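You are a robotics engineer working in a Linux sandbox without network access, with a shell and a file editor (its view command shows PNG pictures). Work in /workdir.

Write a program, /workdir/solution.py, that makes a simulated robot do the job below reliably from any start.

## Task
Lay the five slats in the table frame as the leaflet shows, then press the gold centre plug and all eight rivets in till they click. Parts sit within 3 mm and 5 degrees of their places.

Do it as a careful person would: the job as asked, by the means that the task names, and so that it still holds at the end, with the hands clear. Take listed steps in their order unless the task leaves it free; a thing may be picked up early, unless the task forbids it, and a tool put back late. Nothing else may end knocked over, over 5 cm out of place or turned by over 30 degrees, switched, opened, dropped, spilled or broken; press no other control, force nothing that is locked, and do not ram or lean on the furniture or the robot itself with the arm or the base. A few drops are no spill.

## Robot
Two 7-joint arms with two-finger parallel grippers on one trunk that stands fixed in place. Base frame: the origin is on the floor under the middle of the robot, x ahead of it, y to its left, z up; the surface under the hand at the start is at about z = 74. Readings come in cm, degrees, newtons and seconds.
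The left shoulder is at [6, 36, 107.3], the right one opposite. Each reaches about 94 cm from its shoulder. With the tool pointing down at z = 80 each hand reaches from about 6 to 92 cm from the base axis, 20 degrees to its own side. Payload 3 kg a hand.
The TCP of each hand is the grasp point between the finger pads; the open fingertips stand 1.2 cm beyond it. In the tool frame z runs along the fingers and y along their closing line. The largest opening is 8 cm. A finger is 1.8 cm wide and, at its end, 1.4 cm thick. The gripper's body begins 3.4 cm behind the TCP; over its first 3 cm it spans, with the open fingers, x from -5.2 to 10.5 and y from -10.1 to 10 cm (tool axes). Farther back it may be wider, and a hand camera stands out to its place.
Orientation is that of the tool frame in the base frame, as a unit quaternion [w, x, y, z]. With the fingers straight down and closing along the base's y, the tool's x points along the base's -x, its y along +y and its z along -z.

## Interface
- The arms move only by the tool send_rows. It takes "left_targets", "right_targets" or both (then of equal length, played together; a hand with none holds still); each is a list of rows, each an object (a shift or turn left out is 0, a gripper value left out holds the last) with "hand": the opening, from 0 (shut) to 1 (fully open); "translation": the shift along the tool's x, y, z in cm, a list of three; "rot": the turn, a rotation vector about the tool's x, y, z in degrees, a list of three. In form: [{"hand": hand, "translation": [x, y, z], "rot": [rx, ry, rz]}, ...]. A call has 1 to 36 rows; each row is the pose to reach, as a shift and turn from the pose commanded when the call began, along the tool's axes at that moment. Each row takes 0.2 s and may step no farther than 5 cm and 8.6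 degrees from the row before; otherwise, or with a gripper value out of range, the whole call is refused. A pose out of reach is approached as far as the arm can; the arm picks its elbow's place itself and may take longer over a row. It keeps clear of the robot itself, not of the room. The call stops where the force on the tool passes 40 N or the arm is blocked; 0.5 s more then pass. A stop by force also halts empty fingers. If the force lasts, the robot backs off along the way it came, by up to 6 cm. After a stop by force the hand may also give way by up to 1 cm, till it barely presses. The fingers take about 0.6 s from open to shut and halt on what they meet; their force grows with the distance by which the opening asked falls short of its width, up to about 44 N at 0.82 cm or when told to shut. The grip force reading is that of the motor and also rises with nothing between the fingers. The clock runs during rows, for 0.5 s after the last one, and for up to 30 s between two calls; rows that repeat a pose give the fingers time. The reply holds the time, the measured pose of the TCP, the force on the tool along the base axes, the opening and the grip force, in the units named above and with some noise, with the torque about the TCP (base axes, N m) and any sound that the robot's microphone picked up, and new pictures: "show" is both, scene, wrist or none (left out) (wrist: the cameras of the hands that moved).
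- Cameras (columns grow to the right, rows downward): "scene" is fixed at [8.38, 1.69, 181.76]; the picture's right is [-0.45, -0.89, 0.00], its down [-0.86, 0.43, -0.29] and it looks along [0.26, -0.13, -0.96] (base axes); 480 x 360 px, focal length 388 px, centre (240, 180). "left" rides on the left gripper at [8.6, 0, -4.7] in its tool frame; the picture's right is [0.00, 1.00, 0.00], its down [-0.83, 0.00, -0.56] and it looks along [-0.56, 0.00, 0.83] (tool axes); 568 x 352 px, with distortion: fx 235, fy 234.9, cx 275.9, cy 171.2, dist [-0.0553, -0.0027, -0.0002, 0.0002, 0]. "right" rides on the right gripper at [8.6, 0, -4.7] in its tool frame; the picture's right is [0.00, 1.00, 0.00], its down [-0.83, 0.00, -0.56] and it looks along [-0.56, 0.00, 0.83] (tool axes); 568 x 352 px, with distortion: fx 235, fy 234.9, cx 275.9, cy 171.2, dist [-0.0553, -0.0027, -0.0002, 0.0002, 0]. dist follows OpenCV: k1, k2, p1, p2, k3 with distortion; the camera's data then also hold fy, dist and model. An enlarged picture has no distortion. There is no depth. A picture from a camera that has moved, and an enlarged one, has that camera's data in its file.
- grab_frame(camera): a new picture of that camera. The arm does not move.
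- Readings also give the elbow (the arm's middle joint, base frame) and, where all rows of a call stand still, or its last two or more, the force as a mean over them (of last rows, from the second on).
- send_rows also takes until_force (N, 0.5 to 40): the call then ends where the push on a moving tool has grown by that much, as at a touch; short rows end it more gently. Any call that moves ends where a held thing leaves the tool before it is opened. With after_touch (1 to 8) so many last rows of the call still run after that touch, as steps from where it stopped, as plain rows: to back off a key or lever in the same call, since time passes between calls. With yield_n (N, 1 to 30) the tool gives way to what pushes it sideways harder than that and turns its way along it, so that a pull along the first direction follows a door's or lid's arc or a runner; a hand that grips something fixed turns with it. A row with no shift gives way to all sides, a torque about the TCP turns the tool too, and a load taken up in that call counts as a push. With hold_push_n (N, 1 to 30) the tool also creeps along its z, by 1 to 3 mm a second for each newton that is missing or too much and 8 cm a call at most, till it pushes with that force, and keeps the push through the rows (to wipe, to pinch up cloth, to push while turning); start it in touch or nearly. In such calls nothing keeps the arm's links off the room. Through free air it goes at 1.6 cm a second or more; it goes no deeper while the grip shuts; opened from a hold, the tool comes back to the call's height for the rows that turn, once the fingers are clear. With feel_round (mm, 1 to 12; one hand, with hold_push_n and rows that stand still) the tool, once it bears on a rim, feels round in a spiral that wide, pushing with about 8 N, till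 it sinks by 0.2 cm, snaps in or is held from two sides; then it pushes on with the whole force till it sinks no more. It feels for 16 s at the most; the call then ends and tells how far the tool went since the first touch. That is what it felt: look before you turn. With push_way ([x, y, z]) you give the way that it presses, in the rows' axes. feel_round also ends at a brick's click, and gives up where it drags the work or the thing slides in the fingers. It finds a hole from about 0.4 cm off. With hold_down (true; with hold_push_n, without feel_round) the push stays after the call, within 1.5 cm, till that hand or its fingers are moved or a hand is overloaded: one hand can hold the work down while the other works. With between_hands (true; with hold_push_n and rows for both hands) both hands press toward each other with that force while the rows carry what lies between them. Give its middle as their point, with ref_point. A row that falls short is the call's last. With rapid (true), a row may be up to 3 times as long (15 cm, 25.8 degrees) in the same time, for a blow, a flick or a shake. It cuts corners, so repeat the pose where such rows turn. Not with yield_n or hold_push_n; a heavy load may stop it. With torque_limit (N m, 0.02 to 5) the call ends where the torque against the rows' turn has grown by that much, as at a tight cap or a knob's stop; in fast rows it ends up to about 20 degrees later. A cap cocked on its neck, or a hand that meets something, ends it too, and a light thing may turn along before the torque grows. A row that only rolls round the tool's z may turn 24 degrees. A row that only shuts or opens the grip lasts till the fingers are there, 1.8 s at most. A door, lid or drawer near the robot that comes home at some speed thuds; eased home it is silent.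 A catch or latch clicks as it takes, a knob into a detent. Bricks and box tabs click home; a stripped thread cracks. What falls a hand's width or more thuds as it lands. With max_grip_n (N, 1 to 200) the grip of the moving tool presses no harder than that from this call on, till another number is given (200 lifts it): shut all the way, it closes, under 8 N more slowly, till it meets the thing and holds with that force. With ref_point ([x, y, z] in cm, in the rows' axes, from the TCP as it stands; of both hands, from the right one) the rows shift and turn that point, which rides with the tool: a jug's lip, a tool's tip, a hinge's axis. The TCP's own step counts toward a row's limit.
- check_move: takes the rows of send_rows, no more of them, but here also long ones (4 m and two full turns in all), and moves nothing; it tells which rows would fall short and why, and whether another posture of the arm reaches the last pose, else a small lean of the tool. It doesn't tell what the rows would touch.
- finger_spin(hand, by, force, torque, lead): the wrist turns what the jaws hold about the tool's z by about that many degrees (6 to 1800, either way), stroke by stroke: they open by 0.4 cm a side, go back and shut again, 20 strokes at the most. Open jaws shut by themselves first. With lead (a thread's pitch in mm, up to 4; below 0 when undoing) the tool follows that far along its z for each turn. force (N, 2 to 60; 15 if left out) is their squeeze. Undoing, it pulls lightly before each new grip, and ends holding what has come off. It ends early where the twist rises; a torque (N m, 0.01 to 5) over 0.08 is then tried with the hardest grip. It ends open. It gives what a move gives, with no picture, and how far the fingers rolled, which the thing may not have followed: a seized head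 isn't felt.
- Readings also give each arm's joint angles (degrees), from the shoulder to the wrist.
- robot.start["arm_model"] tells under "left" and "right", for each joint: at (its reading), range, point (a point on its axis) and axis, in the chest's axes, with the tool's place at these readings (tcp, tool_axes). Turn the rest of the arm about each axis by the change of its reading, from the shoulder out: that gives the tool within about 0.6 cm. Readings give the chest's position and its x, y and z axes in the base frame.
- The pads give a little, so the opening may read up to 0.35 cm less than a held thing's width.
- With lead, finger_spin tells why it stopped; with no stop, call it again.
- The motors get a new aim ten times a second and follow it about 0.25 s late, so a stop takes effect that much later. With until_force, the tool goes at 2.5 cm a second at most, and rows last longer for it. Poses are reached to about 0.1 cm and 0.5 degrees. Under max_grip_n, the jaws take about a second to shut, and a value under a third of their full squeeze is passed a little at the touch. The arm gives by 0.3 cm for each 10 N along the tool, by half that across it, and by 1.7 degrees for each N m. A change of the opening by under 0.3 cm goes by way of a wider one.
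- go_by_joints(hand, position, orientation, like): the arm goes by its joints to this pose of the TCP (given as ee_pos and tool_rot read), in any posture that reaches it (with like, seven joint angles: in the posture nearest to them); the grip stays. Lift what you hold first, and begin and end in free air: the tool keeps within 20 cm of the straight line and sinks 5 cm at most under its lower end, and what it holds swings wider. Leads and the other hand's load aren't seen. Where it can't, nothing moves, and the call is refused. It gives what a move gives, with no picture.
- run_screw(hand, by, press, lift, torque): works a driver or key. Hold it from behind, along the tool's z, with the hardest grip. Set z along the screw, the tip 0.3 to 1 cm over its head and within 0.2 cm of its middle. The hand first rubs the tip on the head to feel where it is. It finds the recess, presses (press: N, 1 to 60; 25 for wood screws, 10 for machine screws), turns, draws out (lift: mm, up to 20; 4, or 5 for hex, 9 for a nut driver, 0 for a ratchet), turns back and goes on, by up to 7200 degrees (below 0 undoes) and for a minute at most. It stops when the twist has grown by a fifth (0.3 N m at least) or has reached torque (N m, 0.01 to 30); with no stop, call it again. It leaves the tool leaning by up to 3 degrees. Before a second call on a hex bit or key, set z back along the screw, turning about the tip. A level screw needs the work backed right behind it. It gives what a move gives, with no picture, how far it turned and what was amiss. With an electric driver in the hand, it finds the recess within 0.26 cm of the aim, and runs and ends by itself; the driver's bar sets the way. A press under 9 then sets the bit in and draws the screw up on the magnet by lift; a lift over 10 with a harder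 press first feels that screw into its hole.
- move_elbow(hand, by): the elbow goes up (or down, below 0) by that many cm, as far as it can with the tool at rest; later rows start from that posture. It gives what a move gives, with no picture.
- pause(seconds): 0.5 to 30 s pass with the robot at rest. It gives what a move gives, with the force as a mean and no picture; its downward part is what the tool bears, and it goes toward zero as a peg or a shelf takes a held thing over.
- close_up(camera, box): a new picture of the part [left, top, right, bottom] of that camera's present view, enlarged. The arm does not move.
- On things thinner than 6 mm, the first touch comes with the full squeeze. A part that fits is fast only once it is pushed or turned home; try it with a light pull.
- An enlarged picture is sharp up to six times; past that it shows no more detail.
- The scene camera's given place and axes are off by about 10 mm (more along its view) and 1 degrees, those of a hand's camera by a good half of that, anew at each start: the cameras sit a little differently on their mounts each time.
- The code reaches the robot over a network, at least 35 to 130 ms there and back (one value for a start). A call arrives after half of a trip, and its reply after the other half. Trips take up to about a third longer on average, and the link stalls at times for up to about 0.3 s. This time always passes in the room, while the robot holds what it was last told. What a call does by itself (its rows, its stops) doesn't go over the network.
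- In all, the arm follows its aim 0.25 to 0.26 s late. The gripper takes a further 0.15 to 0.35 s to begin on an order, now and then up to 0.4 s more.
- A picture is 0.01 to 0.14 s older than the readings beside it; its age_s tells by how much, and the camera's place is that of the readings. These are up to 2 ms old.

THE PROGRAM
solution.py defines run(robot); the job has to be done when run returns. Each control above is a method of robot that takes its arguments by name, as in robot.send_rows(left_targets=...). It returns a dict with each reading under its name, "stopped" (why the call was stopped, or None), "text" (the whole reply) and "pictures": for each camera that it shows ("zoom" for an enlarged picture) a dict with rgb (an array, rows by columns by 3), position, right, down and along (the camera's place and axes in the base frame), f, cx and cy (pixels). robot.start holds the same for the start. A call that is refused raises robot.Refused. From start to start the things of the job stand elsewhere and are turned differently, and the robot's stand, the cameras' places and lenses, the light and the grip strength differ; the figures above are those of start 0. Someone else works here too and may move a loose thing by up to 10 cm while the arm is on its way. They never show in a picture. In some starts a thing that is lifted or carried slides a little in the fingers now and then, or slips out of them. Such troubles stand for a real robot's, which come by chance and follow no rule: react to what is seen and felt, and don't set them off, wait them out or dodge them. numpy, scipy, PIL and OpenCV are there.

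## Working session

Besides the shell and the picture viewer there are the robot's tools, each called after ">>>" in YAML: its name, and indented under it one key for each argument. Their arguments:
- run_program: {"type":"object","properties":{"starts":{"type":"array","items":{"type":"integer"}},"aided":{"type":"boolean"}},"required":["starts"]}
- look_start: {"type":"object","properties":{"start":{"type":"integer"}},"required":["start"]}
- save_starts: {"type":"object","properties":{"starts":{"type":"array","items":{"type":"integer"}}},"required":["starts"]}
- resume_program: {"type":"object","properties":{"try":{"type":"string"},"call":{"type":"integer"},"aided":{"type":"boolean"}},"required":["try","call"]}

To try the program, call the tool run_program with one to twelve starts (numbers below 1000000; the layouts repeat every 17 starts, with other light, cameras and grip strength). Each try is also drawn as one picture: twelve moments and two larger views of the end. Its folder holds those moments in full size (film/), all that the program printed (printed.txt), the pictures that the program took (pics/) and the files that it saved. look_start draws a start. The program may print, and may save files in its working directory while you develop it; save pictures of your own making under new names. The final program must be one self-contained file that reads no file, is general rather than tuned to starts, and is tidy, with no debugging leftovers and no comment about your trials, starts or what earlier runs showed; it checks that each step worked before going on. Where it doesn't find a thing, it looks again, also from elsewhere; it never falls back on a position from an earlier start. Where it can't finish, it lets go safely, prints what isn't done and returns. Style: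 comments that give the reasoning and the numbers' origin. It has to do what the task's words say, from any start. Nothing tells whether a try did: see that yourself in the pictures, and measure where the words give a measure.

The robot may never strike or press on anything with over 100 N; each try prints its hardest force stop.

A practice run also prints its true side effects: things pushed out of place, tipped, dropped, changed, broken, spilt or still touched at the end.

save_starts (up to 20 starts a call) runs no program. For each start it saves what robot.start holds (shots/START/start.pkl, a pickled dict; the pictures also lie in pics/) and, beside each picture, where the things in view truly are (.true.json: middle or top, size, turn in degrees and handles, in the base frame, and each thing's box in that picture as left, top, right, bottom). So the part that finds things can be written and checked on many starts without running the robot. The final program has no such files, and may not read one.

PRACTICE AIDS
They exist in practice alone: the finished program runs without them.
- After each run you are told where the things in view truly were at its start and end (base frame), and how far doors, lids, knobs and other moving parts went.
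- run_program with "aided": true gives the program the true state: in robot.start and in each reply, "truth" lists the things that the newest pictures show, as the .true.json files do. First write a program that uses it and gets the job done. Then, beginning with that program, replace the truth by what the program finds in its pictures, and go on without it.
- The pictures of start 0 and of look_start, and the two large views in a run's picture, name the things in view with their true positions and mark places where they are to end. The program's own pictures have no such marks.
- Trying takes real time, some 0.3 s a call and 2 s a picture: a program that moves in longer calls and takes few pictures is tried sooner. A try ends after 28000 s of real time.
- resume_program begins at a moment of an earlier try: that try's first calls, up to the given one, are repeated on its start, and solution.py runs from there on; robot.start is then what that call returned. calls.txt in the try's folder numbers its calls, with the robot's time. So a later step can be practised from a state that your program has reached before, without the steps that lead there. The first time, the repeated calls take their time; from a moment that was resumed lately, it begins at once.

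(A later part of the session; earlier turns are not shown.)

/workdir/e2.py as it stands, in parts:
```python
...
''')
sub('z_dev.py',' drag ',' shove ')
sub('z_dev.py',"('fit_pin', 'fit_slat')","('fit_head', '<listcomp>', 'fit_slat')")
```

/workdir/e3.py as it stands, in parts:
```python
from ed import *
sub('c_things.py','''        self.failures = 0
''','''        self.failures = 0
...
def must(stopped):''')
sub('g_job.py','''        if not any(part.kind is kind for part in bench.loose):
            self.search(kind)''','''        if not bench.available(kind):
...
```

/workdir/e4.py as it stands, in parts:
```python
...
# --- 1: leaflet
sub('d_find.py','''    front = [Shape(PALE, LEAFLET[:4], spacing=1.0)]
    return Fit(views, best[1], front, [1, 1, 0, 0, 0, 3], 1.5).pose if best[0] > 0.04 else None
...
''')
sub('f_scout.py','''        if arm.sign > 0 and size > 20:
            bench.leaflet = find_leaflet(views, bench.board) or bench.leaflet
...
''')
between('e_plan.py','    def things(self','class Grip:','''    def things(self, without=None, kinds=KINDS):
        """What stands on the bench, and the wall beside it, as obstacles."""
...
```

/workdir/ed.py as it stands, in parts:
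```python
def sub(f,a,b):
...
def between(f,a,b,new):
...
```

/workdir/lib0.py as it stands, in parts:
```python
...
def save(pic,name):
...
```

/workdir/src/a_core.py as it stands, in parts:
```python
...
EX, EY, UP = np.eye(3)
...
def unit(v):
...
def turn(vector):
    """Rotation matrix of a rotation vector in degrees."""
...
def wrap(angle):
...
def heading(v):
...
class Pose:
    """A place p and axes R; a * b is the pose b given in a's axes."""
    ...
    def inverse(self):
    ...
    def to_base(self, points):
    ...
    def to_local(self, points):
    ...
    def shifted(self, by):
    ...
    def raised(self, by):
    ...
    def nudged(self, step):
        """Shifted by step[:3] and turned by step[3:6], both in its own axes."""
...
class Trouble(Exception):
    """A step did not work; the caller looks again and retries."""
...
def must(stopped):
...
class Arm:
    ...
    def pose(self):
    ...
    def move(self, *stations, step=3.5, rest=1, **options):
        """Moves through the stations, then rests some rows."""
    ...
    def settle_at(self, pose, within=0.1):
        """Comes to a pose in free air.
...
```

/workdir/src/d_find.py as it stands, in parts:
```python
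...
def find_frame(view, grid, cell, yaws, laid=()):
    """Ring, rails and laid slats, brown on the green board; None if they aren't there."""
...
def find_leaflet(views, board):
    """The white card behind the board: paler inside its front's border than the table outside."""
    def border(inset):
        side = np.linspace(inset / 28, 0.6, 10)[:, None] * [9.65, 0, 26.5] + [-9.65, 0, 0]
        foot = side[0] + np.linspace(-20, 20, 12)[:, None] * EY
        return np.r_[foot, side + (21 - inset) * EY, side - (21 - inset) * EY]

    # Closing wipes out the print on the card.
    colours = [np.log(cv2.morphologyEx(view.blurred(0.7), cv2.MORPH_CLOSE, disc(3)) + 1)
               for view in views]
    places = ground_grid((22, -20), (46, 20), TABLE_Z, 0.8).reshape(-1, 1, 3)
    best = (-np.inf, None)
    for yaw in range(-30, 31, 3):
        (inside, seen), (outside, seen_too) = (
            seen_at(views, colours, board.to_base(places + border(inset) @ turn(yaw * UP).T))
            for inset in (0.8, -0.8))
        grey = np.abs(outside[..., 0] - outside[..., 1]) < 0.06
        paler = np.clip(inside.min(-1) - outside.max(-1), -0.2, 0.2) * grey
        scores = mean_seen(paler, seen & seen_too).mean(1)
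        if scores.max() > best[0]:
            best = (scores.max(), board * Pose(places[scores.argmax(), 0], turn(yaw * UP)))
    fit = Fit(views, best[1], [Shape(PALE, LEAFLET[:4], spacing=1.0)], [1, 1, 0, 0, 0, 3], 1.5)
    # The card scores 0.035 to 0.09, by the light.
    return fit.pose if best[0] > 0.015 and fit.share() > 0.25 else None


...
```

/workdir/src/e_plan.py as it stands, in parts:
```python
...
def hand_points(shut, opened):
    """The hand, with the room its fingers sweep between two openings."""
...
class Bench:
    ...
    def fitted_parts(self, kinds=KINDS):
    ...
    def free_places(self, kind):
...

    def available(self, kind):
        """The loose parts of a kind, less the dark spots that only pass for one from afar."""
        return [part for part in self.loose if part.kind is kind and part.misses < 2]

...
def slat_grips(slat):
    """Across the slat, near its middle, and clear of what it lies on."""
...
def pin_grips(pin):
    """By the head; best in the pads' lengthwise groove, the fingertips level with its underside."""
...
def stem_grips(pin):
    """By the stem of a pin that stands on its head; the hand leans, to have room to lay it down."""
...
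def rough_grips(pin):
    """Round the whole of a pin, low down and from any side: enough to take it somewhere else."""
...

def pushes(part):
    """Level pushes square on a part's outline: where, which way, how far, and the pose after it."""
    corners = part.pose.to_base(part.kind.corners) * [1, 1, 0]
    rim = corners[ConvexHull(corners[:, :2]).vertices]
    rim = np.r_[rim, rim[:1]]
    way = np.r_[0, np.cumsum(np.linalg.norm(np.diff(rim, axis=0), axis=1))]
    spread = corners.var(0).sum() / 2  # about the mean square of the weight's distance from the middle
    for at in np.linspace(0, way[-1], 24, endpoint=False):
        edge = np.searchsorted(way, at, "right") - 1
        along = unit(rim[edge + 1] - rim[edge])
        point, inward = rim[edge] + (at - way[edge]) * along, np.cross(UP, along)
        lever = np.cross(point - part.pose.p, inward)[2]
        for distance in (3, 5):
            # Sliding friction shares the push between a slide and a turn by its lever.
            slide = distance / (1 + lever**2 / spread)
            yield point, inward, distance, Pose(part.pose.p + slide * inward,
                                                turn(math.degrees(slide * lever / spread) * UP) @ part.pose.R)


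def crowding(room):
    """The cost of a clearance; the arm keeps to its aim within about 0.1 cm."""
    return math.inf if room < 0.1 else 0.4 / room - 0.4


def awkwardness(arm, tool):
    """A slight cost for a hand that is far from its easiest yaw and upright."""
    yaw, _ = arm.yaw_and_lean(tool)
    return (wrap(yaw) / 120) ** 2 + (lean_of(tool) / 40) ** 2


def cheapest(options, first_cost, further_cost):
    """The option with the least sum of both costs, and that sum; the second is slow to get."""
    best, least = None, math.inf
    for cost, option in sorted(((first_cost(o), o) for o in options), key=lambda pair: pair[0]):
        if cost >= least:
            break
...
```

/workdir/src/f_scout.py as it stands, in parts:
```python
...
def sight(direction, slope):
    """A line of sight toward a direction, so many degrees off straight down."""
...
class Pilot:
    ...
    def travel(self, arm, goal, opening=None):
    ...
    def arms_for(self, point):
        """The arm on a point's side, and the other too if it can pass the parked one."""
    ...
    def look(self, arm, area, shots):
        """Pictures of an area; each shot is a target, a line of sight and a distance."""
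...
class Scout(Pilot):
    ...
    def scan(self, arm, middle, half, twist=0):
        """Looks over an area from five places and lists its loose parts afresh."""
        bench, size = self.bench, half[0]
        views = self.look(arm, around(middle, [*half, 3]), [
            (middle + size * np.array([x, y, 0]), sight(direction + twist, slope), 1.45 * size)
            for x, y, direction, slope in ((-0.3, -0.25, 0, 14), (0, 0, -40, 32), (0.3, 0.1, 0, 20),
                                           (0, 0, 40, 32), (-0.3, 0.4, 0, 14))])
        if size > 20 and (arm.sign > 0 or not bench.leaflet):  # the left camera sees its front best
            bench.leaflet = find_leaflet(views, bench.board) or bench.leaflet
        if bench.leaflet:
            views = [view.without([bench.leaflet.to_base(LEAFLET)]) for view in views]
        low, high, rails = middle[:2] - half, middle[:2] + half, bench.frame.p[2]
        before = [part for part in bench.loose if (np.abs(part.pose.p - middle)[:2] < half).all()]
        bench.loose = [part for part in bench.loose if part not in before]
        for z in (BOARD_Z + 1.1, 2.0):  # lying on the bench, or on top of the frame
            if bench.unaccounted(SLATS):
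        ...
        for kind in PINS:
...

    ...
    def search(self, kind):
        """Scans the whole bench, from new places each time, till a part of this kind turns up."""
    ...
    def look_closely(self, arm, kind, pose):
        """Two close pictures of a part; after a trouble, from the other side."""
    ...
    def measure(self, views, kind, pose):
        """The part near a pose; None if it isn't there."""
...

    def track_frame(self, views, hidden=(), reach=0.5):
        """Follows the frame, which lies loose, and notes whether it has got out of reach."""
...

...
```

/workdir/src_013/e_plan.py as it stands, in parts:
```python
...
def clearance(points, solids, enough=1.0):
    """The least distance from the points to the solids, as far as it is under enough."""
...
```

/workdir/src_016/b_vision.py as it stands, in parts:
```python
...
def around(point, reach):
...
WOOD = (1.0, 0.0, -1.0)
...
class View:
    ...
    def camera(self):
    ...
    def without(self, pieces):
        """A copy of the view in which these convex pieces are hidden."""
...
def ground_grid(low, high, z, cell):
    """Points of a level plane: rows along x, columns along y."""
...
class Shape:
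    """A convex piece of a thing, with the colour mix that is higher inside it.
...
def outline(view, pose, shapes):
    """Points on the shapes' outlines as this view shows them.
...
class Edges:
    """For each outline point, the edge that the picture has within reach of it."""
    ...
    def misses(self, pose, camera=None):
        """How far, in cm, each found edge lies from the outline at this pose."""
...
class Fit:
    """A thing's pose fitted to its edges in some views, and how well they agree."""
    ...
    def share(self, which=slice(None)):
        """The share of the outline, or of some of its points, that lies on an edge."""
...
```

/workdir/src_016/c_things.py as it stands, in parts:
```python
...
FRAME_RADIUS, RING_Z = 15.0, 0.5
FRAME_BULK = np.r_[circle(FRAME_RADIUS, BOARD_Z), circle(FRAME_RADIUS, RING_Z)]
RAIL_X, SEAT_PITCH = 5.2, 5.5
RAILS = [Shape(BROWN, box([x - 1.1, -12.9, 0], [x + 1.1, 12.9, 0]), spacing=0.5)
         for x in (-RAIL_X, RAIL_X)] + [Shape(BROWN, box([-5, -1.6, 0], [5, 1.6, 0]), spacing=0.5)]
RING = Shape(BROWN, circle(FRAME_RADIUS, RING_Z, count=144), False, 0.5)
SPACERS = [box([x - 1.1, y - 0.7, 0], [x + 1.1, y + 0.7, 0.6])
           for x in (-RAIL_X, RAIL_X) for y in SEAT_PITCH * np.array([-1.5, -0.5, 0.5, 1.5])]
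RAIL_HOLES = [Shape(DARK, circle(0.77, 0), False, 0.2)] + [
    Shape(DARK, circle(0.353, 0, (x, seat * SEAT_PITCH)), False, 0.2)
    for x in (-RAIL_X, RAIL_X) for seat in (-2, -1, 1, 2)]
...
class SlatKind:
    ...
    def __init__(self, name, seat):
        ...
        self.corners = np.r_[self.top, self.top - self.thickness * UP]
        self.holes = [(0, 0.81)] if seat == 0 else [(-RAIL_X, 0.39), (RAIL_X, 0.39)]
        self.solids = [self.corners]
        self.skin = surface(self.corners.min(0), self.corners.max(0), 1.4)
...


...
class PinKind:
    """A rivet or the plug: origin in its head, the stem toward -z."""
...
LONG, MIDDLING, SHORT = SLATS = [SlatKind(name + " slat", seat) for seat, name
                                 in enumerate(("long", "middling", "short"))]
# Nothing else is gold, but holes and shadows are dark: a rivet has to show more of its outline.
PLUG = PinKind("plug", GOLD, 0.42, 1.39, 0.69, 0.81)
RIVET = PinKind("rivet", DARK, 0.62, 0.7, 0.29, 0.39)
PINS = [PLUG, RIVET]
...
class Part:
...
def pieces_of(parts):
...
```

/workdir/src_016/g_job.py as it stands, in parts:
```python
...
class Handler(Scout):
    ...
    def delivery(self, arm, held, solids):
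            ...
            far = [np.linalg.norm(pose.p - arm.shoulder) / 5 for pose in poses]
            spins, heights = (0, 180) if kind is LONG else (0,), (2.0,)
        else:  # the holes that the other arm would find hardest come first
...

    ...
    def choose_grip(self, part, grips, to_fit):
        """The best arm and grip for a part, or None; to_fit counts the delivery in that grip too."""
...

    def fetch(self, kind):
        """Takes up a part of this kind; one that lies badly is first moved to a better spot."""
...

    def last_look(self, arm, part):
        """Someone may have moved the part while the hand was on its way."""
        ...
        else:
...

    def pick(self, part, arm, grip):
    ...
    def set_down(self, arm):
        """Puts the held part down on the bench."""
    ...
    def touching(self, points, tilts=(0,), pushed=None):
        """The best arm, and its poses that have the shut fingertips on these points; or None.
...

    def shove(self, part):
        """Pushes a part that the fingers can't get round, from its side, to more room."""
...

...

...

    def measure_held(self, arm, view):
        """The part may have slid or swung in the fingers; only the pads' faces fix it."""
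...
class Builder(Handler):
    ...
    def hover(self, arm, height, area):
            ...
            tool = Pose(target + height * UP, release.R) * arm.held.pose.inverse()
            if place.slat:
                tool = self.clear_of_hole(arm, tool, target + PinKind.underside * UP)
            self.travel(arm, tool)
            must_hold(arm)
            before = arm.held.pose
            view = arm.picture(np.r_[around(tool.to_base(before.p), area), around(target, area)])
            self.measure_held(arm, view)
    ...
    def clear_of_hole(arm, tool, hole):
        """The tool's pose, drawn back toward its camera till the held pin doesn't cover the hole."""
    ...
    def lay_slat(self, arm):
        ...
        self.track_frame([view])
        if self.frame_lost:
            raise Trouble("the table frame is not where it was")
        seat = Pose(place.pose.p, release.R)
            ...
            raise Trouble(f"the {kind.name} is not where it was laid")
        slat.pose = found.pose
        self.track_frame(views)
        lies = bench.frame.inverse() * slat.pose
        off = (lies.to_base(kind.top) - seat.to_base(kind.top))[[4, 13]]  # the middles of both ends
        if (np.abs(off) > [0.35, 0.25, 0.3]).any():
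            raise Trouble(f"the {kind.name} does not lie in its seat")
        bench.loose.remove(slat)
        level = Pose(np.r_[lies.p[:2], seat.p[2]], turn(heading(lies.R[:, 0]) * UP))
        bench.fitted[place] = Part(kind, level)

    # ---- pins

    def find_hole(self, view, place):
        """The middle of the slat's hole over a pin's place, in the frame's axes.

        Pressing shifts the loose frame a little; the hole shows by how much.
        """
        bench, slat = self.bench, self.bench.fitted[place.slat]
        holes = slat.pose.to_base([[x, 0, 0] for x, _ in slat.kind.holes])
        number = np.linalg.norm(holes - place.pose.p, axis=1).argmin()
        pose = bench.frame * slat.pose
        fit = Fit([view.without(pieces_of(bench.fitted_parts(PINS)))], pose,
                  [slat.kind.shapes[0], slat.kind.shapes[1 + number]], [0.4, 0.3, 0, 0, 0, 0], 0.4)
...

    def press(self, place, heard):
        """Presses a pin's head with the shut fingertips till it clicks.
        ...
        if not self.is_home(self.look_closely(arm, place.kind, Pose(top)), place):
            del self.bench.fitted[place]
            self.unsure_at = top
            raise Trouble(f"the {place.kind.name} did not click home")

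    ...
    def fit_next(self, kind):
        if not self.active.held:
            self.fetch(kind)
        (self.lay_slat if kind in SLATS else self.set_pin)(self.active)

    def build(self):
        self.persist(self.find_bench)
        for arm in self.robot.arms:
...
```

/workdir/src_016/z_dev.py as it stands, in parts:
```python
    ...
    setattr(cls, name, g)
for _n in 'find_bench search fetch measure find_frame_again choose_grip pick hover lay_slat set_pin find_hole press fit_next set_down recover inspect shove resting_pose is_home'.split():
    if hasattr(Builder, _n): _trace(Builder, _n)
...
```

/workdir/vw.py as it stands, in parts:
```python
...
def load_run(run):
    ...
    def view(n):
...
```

```bash
cd /workdir && cat > e5.py <<'EOF'
from ed import *
sub('d_find.py','''    # The card scores 0.035 to 0.09, by the light.
    return fit.pose if best[0] > 0.015 and fit.share() > 0.25 else None
''','''    # By the light, the card scores 0.04 to 0.09 and shows half of its outline.
    return fit.pose if best[0] > 0.02 and fit.share() > 0.3 else None
''')
sub('f_scout.py','''        if size > 20 and (arm.sign > 0 or not bench.leaflet):  # the left camera sees its front best
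''','''        if size > 20:  # from so high the pictures take in the leaflet too
''')
# --- 3: frame tracking
between('f_scout.py','    def track_frame(',None,'''    def fit_frame(self, views, leeway, reach):
        """Fits of the frame's pose: to its own edges, and to the slats that lie in it."""
        bench, frame = self.bench, self.bench.frame
        laid = [part for part in bench.fitted.values() if part.kind in SLATS]
        views = [view.without(pieces_of(bench.loose + bench.fitted_parts(PINS))) for view in views]
        cover = [frame.to_base(corners) for corners in SPACERS + pieces_of(laid)]
        fits = [Fit([view.without(cover) for view in views], frame,
                    RAILS + [RING] + RAIL_HOLES, leeway, reach)]
        if laid:
            faces = [Shape(WOOD, slat.pose.to_base(slat.kind.top), spacing=0.5) for slat in laid]
            fits.append(Fit(views, frame, faces, leeway, reach))
        return fits

    def track_frame(self, views):
        """Follows the frame, which lies loose, and notes whether it has got out of reach."""
        fits = self.fit_frame(views, [0.3, 0.3, 0, 0, 0, 0.3], 0.4)
        if len(fits[0].hits) >= 70:
            self.frame_lost = fits[0].share() < 0.45
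            if not self.frame_lost:
                self.bench.frame = fits[0].pose
        else:  # mere glimpses of rail; the slats have play in their seats, so they only bear it out
            self.frame_lost = not any(
                fit.share() >= 0.45 and np.linalg.norm(fit.pose.p - self.bench.frame.p) < 0.2 for fit in fits)

    def find_frame_again(self, arm):
        bench, last = self.bench, self.bench.frame
        laid = pieces_of(part for part in bench.fitted.values() if part.kind in SLATS)
        grid, yaw = ground_grid(last.p - 30, last.p + 30, last.p[2], 0.4), round(heading(last.R[:, 0]))
        for direction in (0, 40, -40):
            views = self.look(arm, around(last.p, [26, 26, 0]), [
                (last.p, sight(direction + turned, slope), 38) for turned, slope in ((0, 10), (40, 30))])
            bench.frame = find_frame(views[0], grid, 0.4, range(yaw - 60, yaw + 61, 3), laid) or last
            bench.frame = self.fit_frame(views, [1.5, 1.5, 0, 0, 0, 4], 1.5)[-1].pose
            views = self.look(arm, bench.frame.to_base(FRAME_BULK), [
                (bench.frame.p, sight(direction + turned, 25), 26) for turned in (40, -40)])
            bench.frame = self.fit_frame(views, [0.5, 0.5, 0, 0, 0, 2], 0.6)[0].pose
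            self.track_frame(views)
            if not self.frame_lost:
                return
            bench.frame = last
        raise Trouble("the table frame is not to be found")
''')
EOF
python3 e5.py; grep -h 'fit .* track_frame' runs/015_start{0,3,7,9}/log.txt | cut -c1-120 | head -70
```

```text
   ~ fit 25 track_frame [v24] n 208 share 0.78 0.87 d [ 0.03 -0.02  0.  ] [ 0.   0.  -0.1]
   ~ fit 28 track_frame [v25, v26] n 787 share 0.94 0.94 d [ 0. -0.  0.] [ 0.  0. -0.]
   ~ fit 32 track_frame [v30] n 52 share 0.98 0.98 d [0.04 0.01 0.  ] [0.   0.   0.08]
   ~ fit 33 track_frame [v30] n 142 share 0.93 0.87 d [-0.07  0.01  0.  ] [ 0.    0.   -0.02]
   ~ fit 36 track_frame [v31, v32] n 251 share 0.99 0.99 d [ 0.04 -0.05  0.  ] [ 0.    0.   -0.08]
   ~ fit 37 track_frame [v31, v32] n 578 share 0.92 0.91 d [-0.02  0.04  0.  ] [0.   0.   0.01]
   ~ fit 79 track_frame [v36] n 116 share 0.71 0.73 d [-0.01  0.01  0.  ] [0.   0.   0.11]
   ~ fit 80 track_frame [v36] n 132 share 0.68 0.75 d [ 0.01 -0.04  0.  ] [ 0.    0.   -0.02]
   ~ fit 83 track_frame [v37, v38] n 448 share 0.93 0.93 d [0.   0.04 0.  ] [ 0.    0.   -0.11]
   ~ fit 84 track_frame [v37, v38] n 466 share 0.90 0.86 d [-0.01  0.02  0.  ] [0.   0.   0.05]
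   ~ fit 162 track_frame [v42] n 186 share 0.85 0.85 d [ 0.01 -0.01  0.  ] [ 0.    0.   -0.02]
   ~ fit 163 track_frame [v42] n 54 share 0.65 0.57 d [-0.02 -0.    0.  ] [ 0.  0. -0.]
   ~ fit 166 track_frame [v43, v44] n 625 share 0.82 0.81 d [ 0.05 -0.01  0.  ] [ 0.    0.   -0.06]
   ~ fit 167 track_frame [v43, v44] n 239 share 0.92 0.80 d [-0.03  0.04  0.  ] [0.   0.   0.01]
   ~ fit 171 track_frame [v48] n 127 share 0.99 0.80 d [-0.04 -0.07  0.  ] [0.   0.   0.05]
   ~ fit 172 track_frame [v48] n 18 share 1.00 1.00 d [0.01 0.   0.  ] [ 0.  0. -0.]
   ~ fit 175 track_frame [v49, v50] n 711 share 0.99 0.97 d [0.05 0.   0.  ] [ 0.    0.   -0.07]
   ~ fit 176 track_frame [v49, v50] n 147 share 0.99 0.99 d [-0.03  0.    0.  ] [0. 0. 0.]
  ~ fit 213 track_frame [v95, v96] n 1044 share 0.97 0.96 d [0.01 0.03 0.  ] [ 0.   0.  -0.1]
  ~ fit 214 track_frame [v95, v96] n 181 share 0.96 0.96 d [-0.06  0.01  0.  ] [0. 0. 0.]
   ~ fit 31 track_frame [v24] n 199 share 0.86 0.89 d [-0.02  0.01  0.  ] [0.   0.   0.05]
   ~ fit 34 track_frame [v25, v26] n 770 share 0.92 0.92 d [0.04 0.   0.  ] [ 0.    0.   -0.03]
   ~ fit 40 track_frame [v30] n 51 share 0.94 0.94 d [-0.04  0.02  0.  ] [ 0.    0.   -0.02]
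   ~ fit 41 track_frame [v30] n 134 share 0.92 0.94 d [ 0.01 -0.04  0.  ] [ 0.  0. -0.]
   ~ fit 44 track_frame [v31, v32] n 240 share 0.98 0.98 d [ 0.05 -0.12  0.  ] [0.   0.   0.05]
   ~ fit 45 track_frame [v31, v32] n 552 share 0.87 0.88 d [-0.03  0.08  0.  ] [ 0.    0.   -0.01]
   ~ fit 49 track_frame [v36] n 121 share 0.59 0.61 d [-0.01 -0.03  0.  ] [0.   0.   0.36]
   ~ fit 50 track_frame [v36] n 117 share 0.68 0.73 d [-0.04  0.04  0.  ] [ 0.    0.   -0.03]
   ~ fit 53 track_frame [v37, v38] n 476 share 0.76 0.75 d [ 0.06 -0.07  0.  ] [ 0.    0.   -0.36]
   ~ fit 54 track_frame [v37, v38] n 497 share 0.93 0.89 d [-0.02  0.06  0.  ] [0.   0.   0.02]
   ~ fit 58 track_frame [v42] n 183 share 0.75 0.77 d [0.17 0.03 0.  ] [ 0.    0.   -0.08]
   ~ fit 59 track_frame [v42] n 25 share 0.36 0.45 d [-0.11  0.01  0.  ] [0. 0. 0.]
   ~ fit 60 track_frame [v43, v44] n 730 share 0.93 0.93 d [ 0.04 -0.01  0.  ] [0.   0.   0.02]
   ~ fit 61 track_frame [v43, v44] n 486 share 0.95 0.95 d [-0.03  0.05  0.  ] [ 0.    0.   -0.01]
   ~ fit 84 track_frame [v48] n 187 share 0.70 0.73 d [-0.05 -0.05  0.  ] [ 0.    0.   -0.28]
   ~ fit 85 track_frame [v48] n 26 share 0.42 0.51 d [0.01 0.01 0.  ] [0. 0. 0.]
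   ~ fit 86 track_frame [v49, v50] n 730 share 0.94 0.94 d [ 0.04 -0.07  0.  ] [ 0.    0.   -0.08]
   ~ fit 87 track_frame [v49, v50] n 486 share 0.95 0.94 d [-0.02  0.04  0.  ] [0.   0.   0.02]
   ~ fit 106 track_frame [v54] n 148 share 0.81 0.82 d [-0.02 -0.03  0.  ] [ 0.    0.   -0.23]
   ~ fit 107 track_frame [v54] n 24 share 0.71 0.40 d [-0.02  0.02  0.  ] [0. 0. 0.]
   ~ fit 110 track_frame [v55, v56] n 624 share 0.76 0.78 d [ 0.04 -0.    0.  ] [0.   0.   0.27]
   ~ fit 111 track_frame [v55, v56] n 224 share 0.95 0.88 d [0.   0.01 0.  ] [ 0.    0.   -0.01]
   ~ fit 115 track_frame [v60] n 215 share 0.75 0.79 d [-0.03  0.02  0.  ] [ 0.    0.   -0.12]
   ~ fit 116 track_frame [v60] n 0 share 0.00 0.00 d [0. 0. 0.] [0. 0. 0.]
   ~ fit 119 track_frame [v61, v62] n 758 share 0.76 0.79 d [ 0.02 -0.02  0.  ] [ 0.    0.   -0.07]
   ~ fit 120 track_frame [v61, v62] n 142 share 0.95 0.95 d [0.01 0.04 0.  ] [0. 0. 0.]
  ~ fit 139 track_frame [v99, v100] n 1041 share 0.89 0.89 d [-0.06  0.05  0.  ] [0.   0.   0.22]
  ~ fit 140 track_frame [v99, v100] n 182 share 0.96 0.96 d [0. 0. 0.] [0. 0. 0.]
   ~ fit 48 track_frame [v24] n 189 share 0.79 0.86 d [ 0.01 -0.    0.  ] [ 0.    0.   -0.12]
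   ~ fit 51 track_frame [v25, v26] n 785 share 0.86 0.90 d [0.01 0.01 0.  ] [0.   0.   0.01]
   ~ fit 93 track_frame [v30] n 32 share 1.00 1.00 d [-0.08  0.06  0.  ] [ 0.    0.   -0.07]
   ~ fit 94 track_frame [v30] n 133 share 0.89 0.92 d [ 0.06 -0.06  0.  ] [ 0.  0. -0.]
   ~ fit 97 track_frame [v31, v32] n 254 share 0.97 0.97 d [0.01 0.03 0.  ] [0.   0.   0.12]
   ~ fit 98 track_frame [v31, v32] n 613 share 0.85 0.86 d [-0.01 -0.03  0.  ] [ 0.    0.   -0.02]
   ~ fit 107 track_frame [v36] n 113 share 0.86 0.86 d [-0.03  0.01  0.  ] [ 0.    0.   -0.03]
   ~ fit 108 track_frame [v36] n 114 share 0.77 0.84 d [ 0.07 -0.07  0.  ] [0.   0.   0.01]
   ~ fit 111 track_frame [v37, v38] n 480 share 0.99 0.98 d [-0.05  0.04  0.  ] [0.  0.  0.1]
   ~ fit 112 track_frame [v37, v38] n 499 share 0.90 0.91 d [ 0.01 -0.01  0.  ] [ 0.    0.   -0.01]
   ~ fit 118 track_frame [v42] n 164 share 0.94 0.94 d [0.06 0.05 0.  ] [0.   0.   0.05]
   ~ fit 119 track_frame [v42] n 21 share 0.57 0.36 d [-0.08 -0.03  0.  ] [ 0.  0. -0.]
   ~ fit 122 track_frame [v43, v44] n 672 share 0.99 0.99 d [-0.  0.  0.] [ 0.    0.   -0.06]
   ~ fit 123 track_frame [v43, v44] n 225 share 0.90 0.88 d [0.04 0.01 0.  ] [0.   0.   0.02]
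   ~ fit 193 track_frame [v48] n 146 share 0.95 0.94 d [ 0.04 -0.06  0.  ] [ 0.    0.   -0.22]
   ~ fit 194 track_frame [v48] n 25 share 1.00 1.00 d [-0.09  0.01  0.  ] [ 0.  0. -0.]
   ~ fit 197 track_frame [v49, v50] n 779 share 0.96 0.96 d [0.01 0.03 0.  ] [0.   0.   0.07]
   ~ fit 198 track_frame [v49, v50] n 154 share 0.95 0.95 d [ 0.03 -0.03  0.  ] [ 0.  0. -0.]
  ~ fit 217 track_frame [v87, v88] n 1042 share 0.83 0.84 d [-0.1   0.03  0.  ] [0.   0.   0.07]
  ~ fit 218 track_frame [v87, v88] n 185 share 0.71 0.71 d [0.01 0.02 0.  ] [0. 0. 0.]
   ~ fit 80 track_frame [v24] n 222 share 0.86 0.86 d [0.01 0.02 0.  ] [ 0.   0.  -0.1]
   ~ fit 83 track_frame [v25, v26] n 758 share 0.89 0.91 d [ 0.02 -0.02  0.  ] [0.   0.   0.03]
```

```bash
cd /workdir && cat > e6.py <<'EOF'
from ed import *
sub('c_things.py','''        self.holes = [(0, 0.81)] if seat == 0 else [(-RAIL_X, 0.39), (RAIL_X, 0.39)]
''','''        self.marks = np.r_[self.top[[4, 13]], [2 * EY, -2 * EY]]  # the middles of its ends and sides
        self.spins = (0, 180) if seat == 0 else (0,)  # the ways round in which it fits a seat
        self.holes = [(0, 0.81)] if seat == 0 else [(-RAIL_X, 0.39), (RAIL_X, 0.39)]
''')
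sub('e_plan.py','''    def available(self, kind):''','''    def nearest_seat(self, slat):
        """The free seat nearest a slat, the slat's pose in it, and the most it is off along each axis."""
        options = []
        for place, spin in itertools.product(self.free_places(slat.kind), slat.kind.spins):
            seat = self.frame * place.pose.nudged([0, 0, 0, 0, 0, spin])
            off = seat.to_local(slat.pose.to_base(slat.kind.marks)) - slat.kind.marks
            options.append((place, seat, np.abs(off).max(0)))
        return min(options, key=lambda option: option[2].max())

    def available(self, kind):''')
between('e_plan.py','def pushes(part):','def crowding(','''def pushes(part):
    """Level pushes square on a part's outline: where, which way, how far, and the pose after it."""
    corners = part.pose.to_base(part.kind.corners)
    corners[:, 2] = corners[:, 2].min() + 0.45
    rim = corners[ConvexHull(corners[:, :2]).vertices]
    rim = np.r_[rim, rim[:1]]
    way = np.r_[0, np.cumsum(np.linalg.norm(np.diff(rim, axis=0), axis=1))]
    spread = corners.var(0).sum() / 2  # about the mean square of the weight's distance from the middle
    for at in np.linspace(0, way[-1], 24, endpoint=False):
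        edge = np.searchsorted(way, at, "right") - 1
        along = unit(rim[edge + 1] - rim[edge])
        point, inward = rim[edge] + (at - way[edge]) * along, np.cross(UP, along)
        lever = np.cross(point - part.pose.p, inward)[2]
        for distance in (3, 5):
            # Sliding friction shares the push between a slide and a turn by its lever.
            slide = distance / (1 + lever**2 / spread)
            turned = turn(math.degrees(slide * lever / spread) * UP)
            yield point, inward, distance, Pose(part.pose.p + slide * inward, turned @ part.pose.R)


def nudges(slat, seat):
    """Such pushes, the longest first, for a slat that has caught on a spacer or on the ring."""
    end = slat.kind.top[slat.kind.top[:, 0].argmax()]
    spots = [(np.array([x, 2 * side, 0]), -side * EY) for x in (4, -4) for side in (1, -1)]
    spots += [(end * [side, 1, 1], -side * EX) for side in (1, -1)]
    found = []
    for (spot, way), depth in itertools.product(spots, (0.7, 0.4)):
        point, inward = slat.pose.to_base(spot), unit(slat.pose.R @ way * [1, 1, 0])
        distance = (seat.to_base(spot) - point) @ inward
        if distance > 0.1:
            found.append((point - depth * UP, inward, distance + 0.1, seat))
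    return sorted(found, key=lambda push: -push[2])


''')
sub('g_job.py','''            spins, heights = (0, 180) if kind is LONG else (0,), (2.0,)''','''            spins, heights = kind.spins, (2.0,)''')
between('g_job.py','    def fetch(self, kind):','    def last_look(','''    def locate(self, kind):
        """The part of this kind to be taken next, measured from close by, and the views of it."""
        bench = self.bench
        if not bench.available(kind):
            self.search(kind)

        def turn_in_line(part):
            # A slat on the frame is in the way of the others. A fallen pin needs a
            # leaning hand, so it comes while there is a choice of holes.
            blocks = kind in SLATS and np.linalg.norm(part.pose.p - bench.frame.p) < FRAME_RADIUS + 3
            return (not blocks, part.failures // 2, part.upright,
                    self.arms_for(part.pose.p)[0] is not self.active)

        part = min(bench.available(kind), key=turn_in_line)
        part.failures += 1
        part.misses += 1
        views = self.look_closely(self.arms_for(part.pose.p)[0], kind, part.pose)
        found = self.measure(views, kind, part.pose)
        if found is None:
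            self.unsure_at = part.pose.p
            raise Trouble(f"the {kind.name} is not where it was")
        part.doubted &= np.linalg.norm(found.pose.p - part.pose.p) < 0.2  # it was a false alarm
        part.pose, part.misses = found.pose, 0
        return part, views

    def take(self, part):
        """Takes a part up; one that lies badly is only moved to where it can be taken next time."""
        kind = part.kind
        grips = list(slat_grips(part) if kind in SLATS else pin_grips(part))
        choice = self.choose_grip(part, grips, to_fit=True)
        if choice:
            return self.pick(part, *choice)
        if kind in SLATS:
            _, seat, off = self.bench.nearest_seat(part)
            if off.max() < 2.5 and self.push(part, nudges(part, seat), 3):
                raise Trouble(f"the {kind.name} had to be nudged into its seat")
        else:
            grips = stem_grips(part) if part.inverted else rough_grips(part)
        choice = self.choose_grip(part, grips, to_fit=False)
        if choice:
            self.pick(part, *choice)
            self.set_down(choice[0])
        elif not self.push(part, self.ways_to_room(part), 5):
            raise Trouble(f"there is no room for the fingers round the {kind.name}")
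        raise Trouble(f"the {kind.name} had to be moved for a better grip")

''')
between('g_job.py','    def shove(self, part):','    def measure_held(','''    def ways_to_room(self, part):
        """The pushes on a part that the fingers can't get round, by the room that they gain."""
        things, skin = self.bench.things(without=part), part.kind.skin
        middle = skin[np.abs(skin[:, 0]) < 2]  # where it is to be gripped

        def worth(push):
            _, _, distance, moved = push
            off_board = (np.abs(self.bench.board.to_local(moved.p))[:2] - [14, 40]).max()
            return (clearance(moved.to_base(middle), things, 4) - distance / 10 - max(0, off_board) / 2
                    + 2 * min(0, clearance(moved.to_base(skin), things)))

        return sorted(pushes(part), key=worth, reverse=True)

    def push(self, part, choices, force):
        """Makes the first push that the shut fingers have room for; a slat slides at under 1 N."""
        for point, inward, distance, moved in choices:
            # The shut fingertips are 0.9 to 1.4 cm from their middle to their sides.
            found = self.touching([point + along * inward for along in np.linspace(-1.7, distance - 1, 3)],
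                                  (0, 20, -20), part)
            if found:
                arm, (start, _, _) = found
                fingertips = start.to_base(hand_points(0, 0))
                ahead = (fingertips[fingertips[:, 2] < point[2] + 0.6] - point) @ inward
                self.travel(arm, start.raised(4), 0)
                arm.settle_at(start.raised(2.5))
                must(arm.move(start, step=0.3, until_force=4))
                part.pose = moved
                arm.move(start.shifted((distance - ahead.max()) * inward), step=0.2, until_force=force)
                arm.move(arm.aim.shifted(-0.5 * inward))
                return True
        return False

''')
sub('g_job.py','''            if place.slat:
                tool = self.clear_of_hole(arm, tool, target + PinKind.underside * UP)
''','''            if place.slat:
                hole = target + PinKind.underside * UP
                # A leaning hand can have its camera so low that the hole would show as a slit.
                tool = tool.raised(max(0.0, hole[2] + 7.5 - (tool * arm.mount).p[2]))
                tool = self.clear_of_hole(arm, tool, hole)
''')
between('g_job.py','''        slat.pose = found.pose
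        self.track_frame(views)''','    # ---- pins','''        slat.pose = found.pose
        if not self.accept_slat(slat, views):
            raise Trouble(f"the {kind.name} does not lie in its seat")

    def accept_slat(self, slat, views):
        """Counts a loose slat as fitted if the views show it lying in a free seat."""
        bench = self.bench
        if bench.nearest_seat(slat)[2].max() > 2.5:
            return False
        self.track_frame(views)
        place, seat, off = bench.nearest_seat(slat)
        # Spacers and ring leave it no more play than this; caught on one, it is 0.5 cm higher.
        if (off > [0.35, 0.25, 0.3]).any():
            return False
        lies = bench.frame.inverse() * slat.pose
        level = Pose(np.r_[lies.p[:2], place.pose.p[2]], turn(heading(lies.R[:, 0]) * UP))
        bench.loose.remove(slat)
        bench.fitted[place] = Part(slat.kind, level)
        return True

''')
sub('g_job.py','''        place, seat, off = bench.nearest_seat(slat)
''','''        place, _, off = bench.nearest_seat(slat)
''')
between('g_job.py','''        fit = Fit([view.without(pieces_of(bench.fitted_parts(PINS)))], pose,''','''        if self.frame_lost:
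            raise Trouble(f"the hole''','''        views, hole = [view.without(pieces_of(bench.fitted_parts(PINS)))], slat.kind.shapes[1 + number]
        fit = Fit(views, pose, [slat.kind.shapes[0], hole], [0.4, 0.3, 0, 0, 0, 0], 0.4)
        if fit.share(fit.shape == 1) < 0.7:  # the slat's far edges have drawn the fit off the hole
            fit = Fit(views, fit.pose, [hole], [0.2, 0.2, 0, 0, 0, 0], 0.25)
        self.frame_lost = fit.share(fit.shape == fit.shape.max(initial=0)) < 0.5
''')
sub('g_job.py','''    def press(self, place, heard):''','''    def accept_pin(self, pin):
        """Presses a loose pin home if it stands in a free hole, unless that has been tried."""
        bench = self.bench
        for place in bench.free_places(pin.kind):
            off = np.abs(bench.frame.to_local(pin.pose.p) - place.pose.p)
            if pin.upright and pin.failures == 1 and (off < [0.4, 0.4, 1.0]).all():
                bench.loose.remove(pin)
                bench.fitted[place] = Part(pin.kind, place.pose)
                self.press(place, len(self.robot.sounds))
                return True
        return False

    def press(self, place, heard):''')
sub('g_job.py','''            del self.bench.fitted[place]
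            self.unsure_at = top
''','''            pin = self.bench.fitted.pop(place)
            pin.pose, pin.failures, self.unsure_at = self.bench.frame * place.pose.raised(0.5), 1, top
            self.bench.loose.append(pin)
''')
sub('g_job.py','''        if not self.active.held:
            self.fetch(kind)
''','''        if not self.active.held:
            part, views = self.locate(kind)
            if self.accept_slat(part, views) if kind in SLATS else self.accept_pin(part):
                return
            self.take(part)
''')
sub('z_dev.py',"search fetch measure","search locate take accept_slat accept_pin push measure")
sub('z_dev.py',"inspect shove resting_pose","inspect resting_pose")
EOF
python3 e6.py; grep -n "def find_hole" -A24 src/g_job.py; grep -h 'fit .* find_hole' runs/01[56]*/log.txt | awk '{print $9}' | sort | uniq -c | head -30
```

```text
350:    def find_hole(self, view, place):
351-        """The middle of the slat's hole over a pin's place, in the frame's axes.
352-
353-        Pressing shifts the loose frame a little; the hole shows by how much.
354-        """
355-        bench, slat = self.bench, self.bench.fitted[place.slat]
356-        holes = slat.pose.to_base([[x, 0, 0] for x, _ in slat.kind.holes])
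357-        number = np.linalg.norm(holes - place.pose.p, axis=1).argmin()
358-        pose = bench.frame * slat.pose
359-        views, hole = [view.without(pieces_of(bench.fitted_parts(PINS)))], slat.kind.shapes[1 + number]
360-        fit = Fit(views, pose, [slat.kind.shapes[0], hole], [0.4, 0.3, 0, 0, 0, 0], 0.4)
361-        if fit.share(fit.shape == 1) < 0.7:  # the slat's far edges have drawn the fit off the hole
362-            fit = Fit(views, fit.pose, [hole], [0.2, 0.2, 0, 0, 0, 0], 0.25)
363-        self.frame_lost = fit.share(fit.shape == fit.shape.max(initial=0)) < 0.5
364-        if self.frame_lost:
365-            raise Trouble(f"the hole in the {slat.kind.name} is not where it was")
366-        bench.frame = bench.frame.shifted(fit.pose.p - pose.p)
367-        return holes[number]
368-
369-    def set_pin(self, arm):
370-        bench, kind = self.bench, arm.held.kind
371-        place, release, view = self.hover(arm, STEM + 2.6, [1.5, 2.5, 1.5])
372-        hole, rail_hole, seated = self.find_hole(view, place), place.pose.p, place.pose.p[2]
373-        heard = len(self.robot.sounds)
374-
      1 0.52
      1 0.74
      2 0.78
      1 0.79
      1 0.80
      2 0.81
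      1 0.82
      1 0.83
      1 0.84
      1 0.86
      1 0.87
      1 0.91
      1 0.94
      1 0.95
      2 0.96
      2 0.97
      1 0.98
      6 0.99
     57 1.00
```

```bash
cd /workdir && cat > t29.py <<'EOF'
from vw import *
import re
D=[]
for run in sorted(r[5:] for r in glob.glob('runs/01[56]_start*')):
    d,view=load_run(run)
    for l in open(f'runs/{run}/log.txt'):
        m=re.search(r'~ fit (\d+) find_hole',l)
        if not m: continue
        f=d['fits'][int(m[1])]; v=view(f['views'][0]); pose=Pose(*f['pose']); P=f['points']
        k=None
        for kind in SLATS:
            for n,(x,r) in enumerate(kind.holes):
                on=np.abs(np.linalg.norm(P[:,:2]-[x,0],axis=1)-r)<0.02
                if on.sum()>5: k=(kind,n,on)
        if not k: print(run,m[1],'no hole'); continue
        g=Fit([v],pose,[k[0].shapes[1+k[1]]],[.2,.2,0,0,0,0],.25)
        dd=(g.pose.p-pose.p); D.append(np.linalg.norm(dd))
        if D[-1]>0.03 or g.share()<0.8: print(run,m[1],k[0].name,'hole share %.2f'%f['hits'][k[2]].mean(),'alone %.2f'%g.share(),dd.round(2),'cam h %.1f'%(v.camera.p[2]-pose.p[2]))
print(len(D),np.percentile(D,[50,90,100]))
EOF
python3 t29.py
```

```text
015_start1 195 long slat hole share 0.68 alone 0.72 [ 0.   -0.02  0.  ] cam h 10.8
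015_start1 287 short slat hole share 1.00 alone 1.00 [0.03 0.01 0.  ] cam h 4.9
015_start13 284 long slat hole share 0.84 alone 0.76 [ 0.02 -0.    0.  ] cam h 11.2
015_start3 122 long slat hole share 0.60 alone 0.64 [ 0.01 -0.01  0.  ] cam h 10.2
015_start5 187 long slat hole share 0.60 alone 0.76 [ 0.03 -0.01  0.  ] cam h 10.6
015_start7 200 long slat hole share 0.62 alone 0.72 [ 0.01 -0.02  0.  ] cam h 10.7
015_start9 217 long slat hole share 0.60 alone 0.60 [-0.   -0.01  0.  ] cam h 10.7
016_start8 215 no hole
016_start8 219 no hole
016_start8 224 short slat hole share 0.42 alone 1.00 [0.13 0.   0.  ] cam h 5.3
016_start8 240 short slat hole share 0.42 alone 1.00 [0.16 0.02 0.  ] cam h 5.0
016_start8 261 short slat hole share 0.42 alone 0.92 [0.13 0.03 0.  ] cam h 4.5
016_start8 268 short slat hole share 0.42 alone 0.92 [0.12 0.01 0.  ] cam h 4.6
016_start8 273 short slat hole share 0.42 alone 1.00 [0.12 0.02 0.  ] cam h 5.3
016_start8 277 short slat hole share 0.83 alone 1.00 [0.05 0.   0.  ] cam h 5.2
82 [0.01 0.03 0.16]
```

```bash
cd /workdir && python3 vw.py 015_start9 a.png 2 f217 && python3 vw.py 015_start3 b.png 2 f122 && python3 -c "
from PIL import Image
a=Image.open('my/a.png');b=Image.open('my/b.png');c=Image.new('RGB',(1136,a.height));c.paste(a,(0,0));c.paste(b,(568,0));c.save('my/a.png');print(a.size)"
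```

```text
(1136, 351)
```

View /workdir/my/a.png

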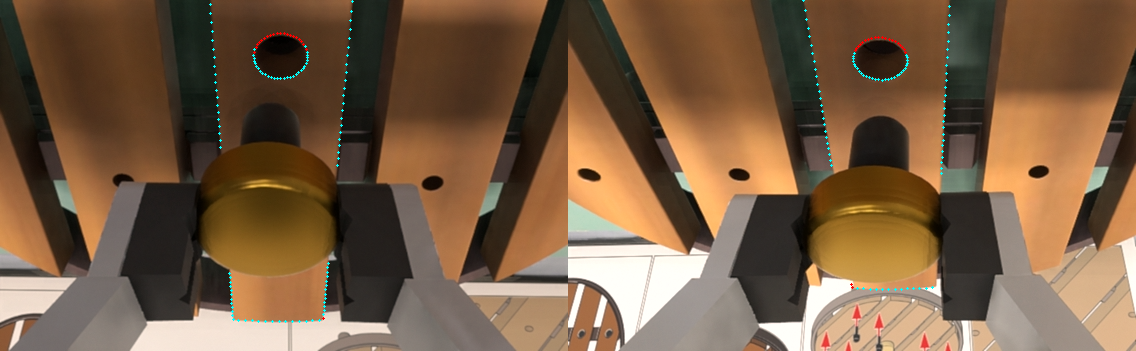

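```bash
cd /workdir && cat > t30.py <<'EOF'
from vw import *
import re
for run in sorted(r[5:] for r in glob.glob('runs/01[56]_start*')):
    d,view=load_run(run)
    for l in open(f'runs/{run}/log.txt'):
        m=re.search(r'~ fit (\d+) find_hole',l)
        if not m: continue
        f=d['fits'][int(m[1])]; v=view(f['views'][0]); pose=Pose(*f['pose']); P=f['points']
        if (np.abs(np.linalg.norm(P[:,:2],axis=1)-.81)<.02).sum()>5:
            e=Edges(v,pose,[LONG.shapes[1]],.2); mi=e.misses(pose); a=np.degrees(np.arctan2(e.outward[:,1],e.outward[:,0]))[e.found]
            print(run,' '.join('%5.2f'%np.median(mi[np.abs(wrap(a-c))<16]) if (np.abs(wrap(a-c))<16).any() else '  -  ' for c in range(-180,180,30)))
        break
EOF
python3 t30.py
```

```text
015_start0  0.03  0.03  0.03  0.02  0.02  0.03  0.04  0.03  0.02  0.02  0.02  0.01
015_start1  0.05  0.05  0.06  0.06  0.05  0.05  0.03  0.02  0.00  0.00  0.01 -0.00
015_start13  0.01  0.02  0.02  0.01  0.02  0.03  0.05  0.05  0.05  0.04  0.02  0.01
015_start3  0.00  0.06  0.07  0.08  0.07  0.06  0.04  0.01  0.01 -0.00 -0.00 -0.01
015_start5  0.06  0.06  0.07  0.07  0.06  0.03  0.01  0.01 -0.00 -0.01  0.01  0.00
015_start6  0.02  0.02  0.01  0.01  0.01  0.02  0.03  0.04  0.03  0.02  0.02  0.00
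015_start7  0.07  0.05  0.06  0.07  0.07  0.05  0.03  0.02  0.01 -0.01 -0.00 -0.01
015_start9  0.04  0.06  0.06  0.07  0.06  0.05  0.05  0.02  0.00  0.00  0.01  0.02
016_start8  0.07  0.05  0.03  0.02  0.01  0.01  0.03  0.02  0.03  0.02  0.02  0.03
```

```bash
cd /workdir && cat > e7.py <<'EOF'
from ed import *
sub('c_things.py','[(0, 0.81)]','[(0, 0.78)]')
sub('c_things.py','1.39, 0.69, 0.81)','1.39, 0.69, 0.78)')
between('g_job.py','''        fit = Fit(views, pose, [slat.kind.shapes[0], hole]''','''        if self.frame_lost:
            raise Trouble(f"the hole''','''        rough = Fit(views, pose, [slat.kind.shapes[0], hole], [0.4, 0.3, 0, 0, 0, 0], 0.4)
        fit = Fit(views, rough.pose, [hole], [0.2, 0.2, 0, 0, 0, 0], 0.25)
        self.frame_lost = fit.share() < 0.5
''')
EOF
python3 e7.py && ./mk.sh fi.py && python3 -m pyflakes solution.py 2>&1 | head
```

```text
python3.13: No module named pyflakes
```

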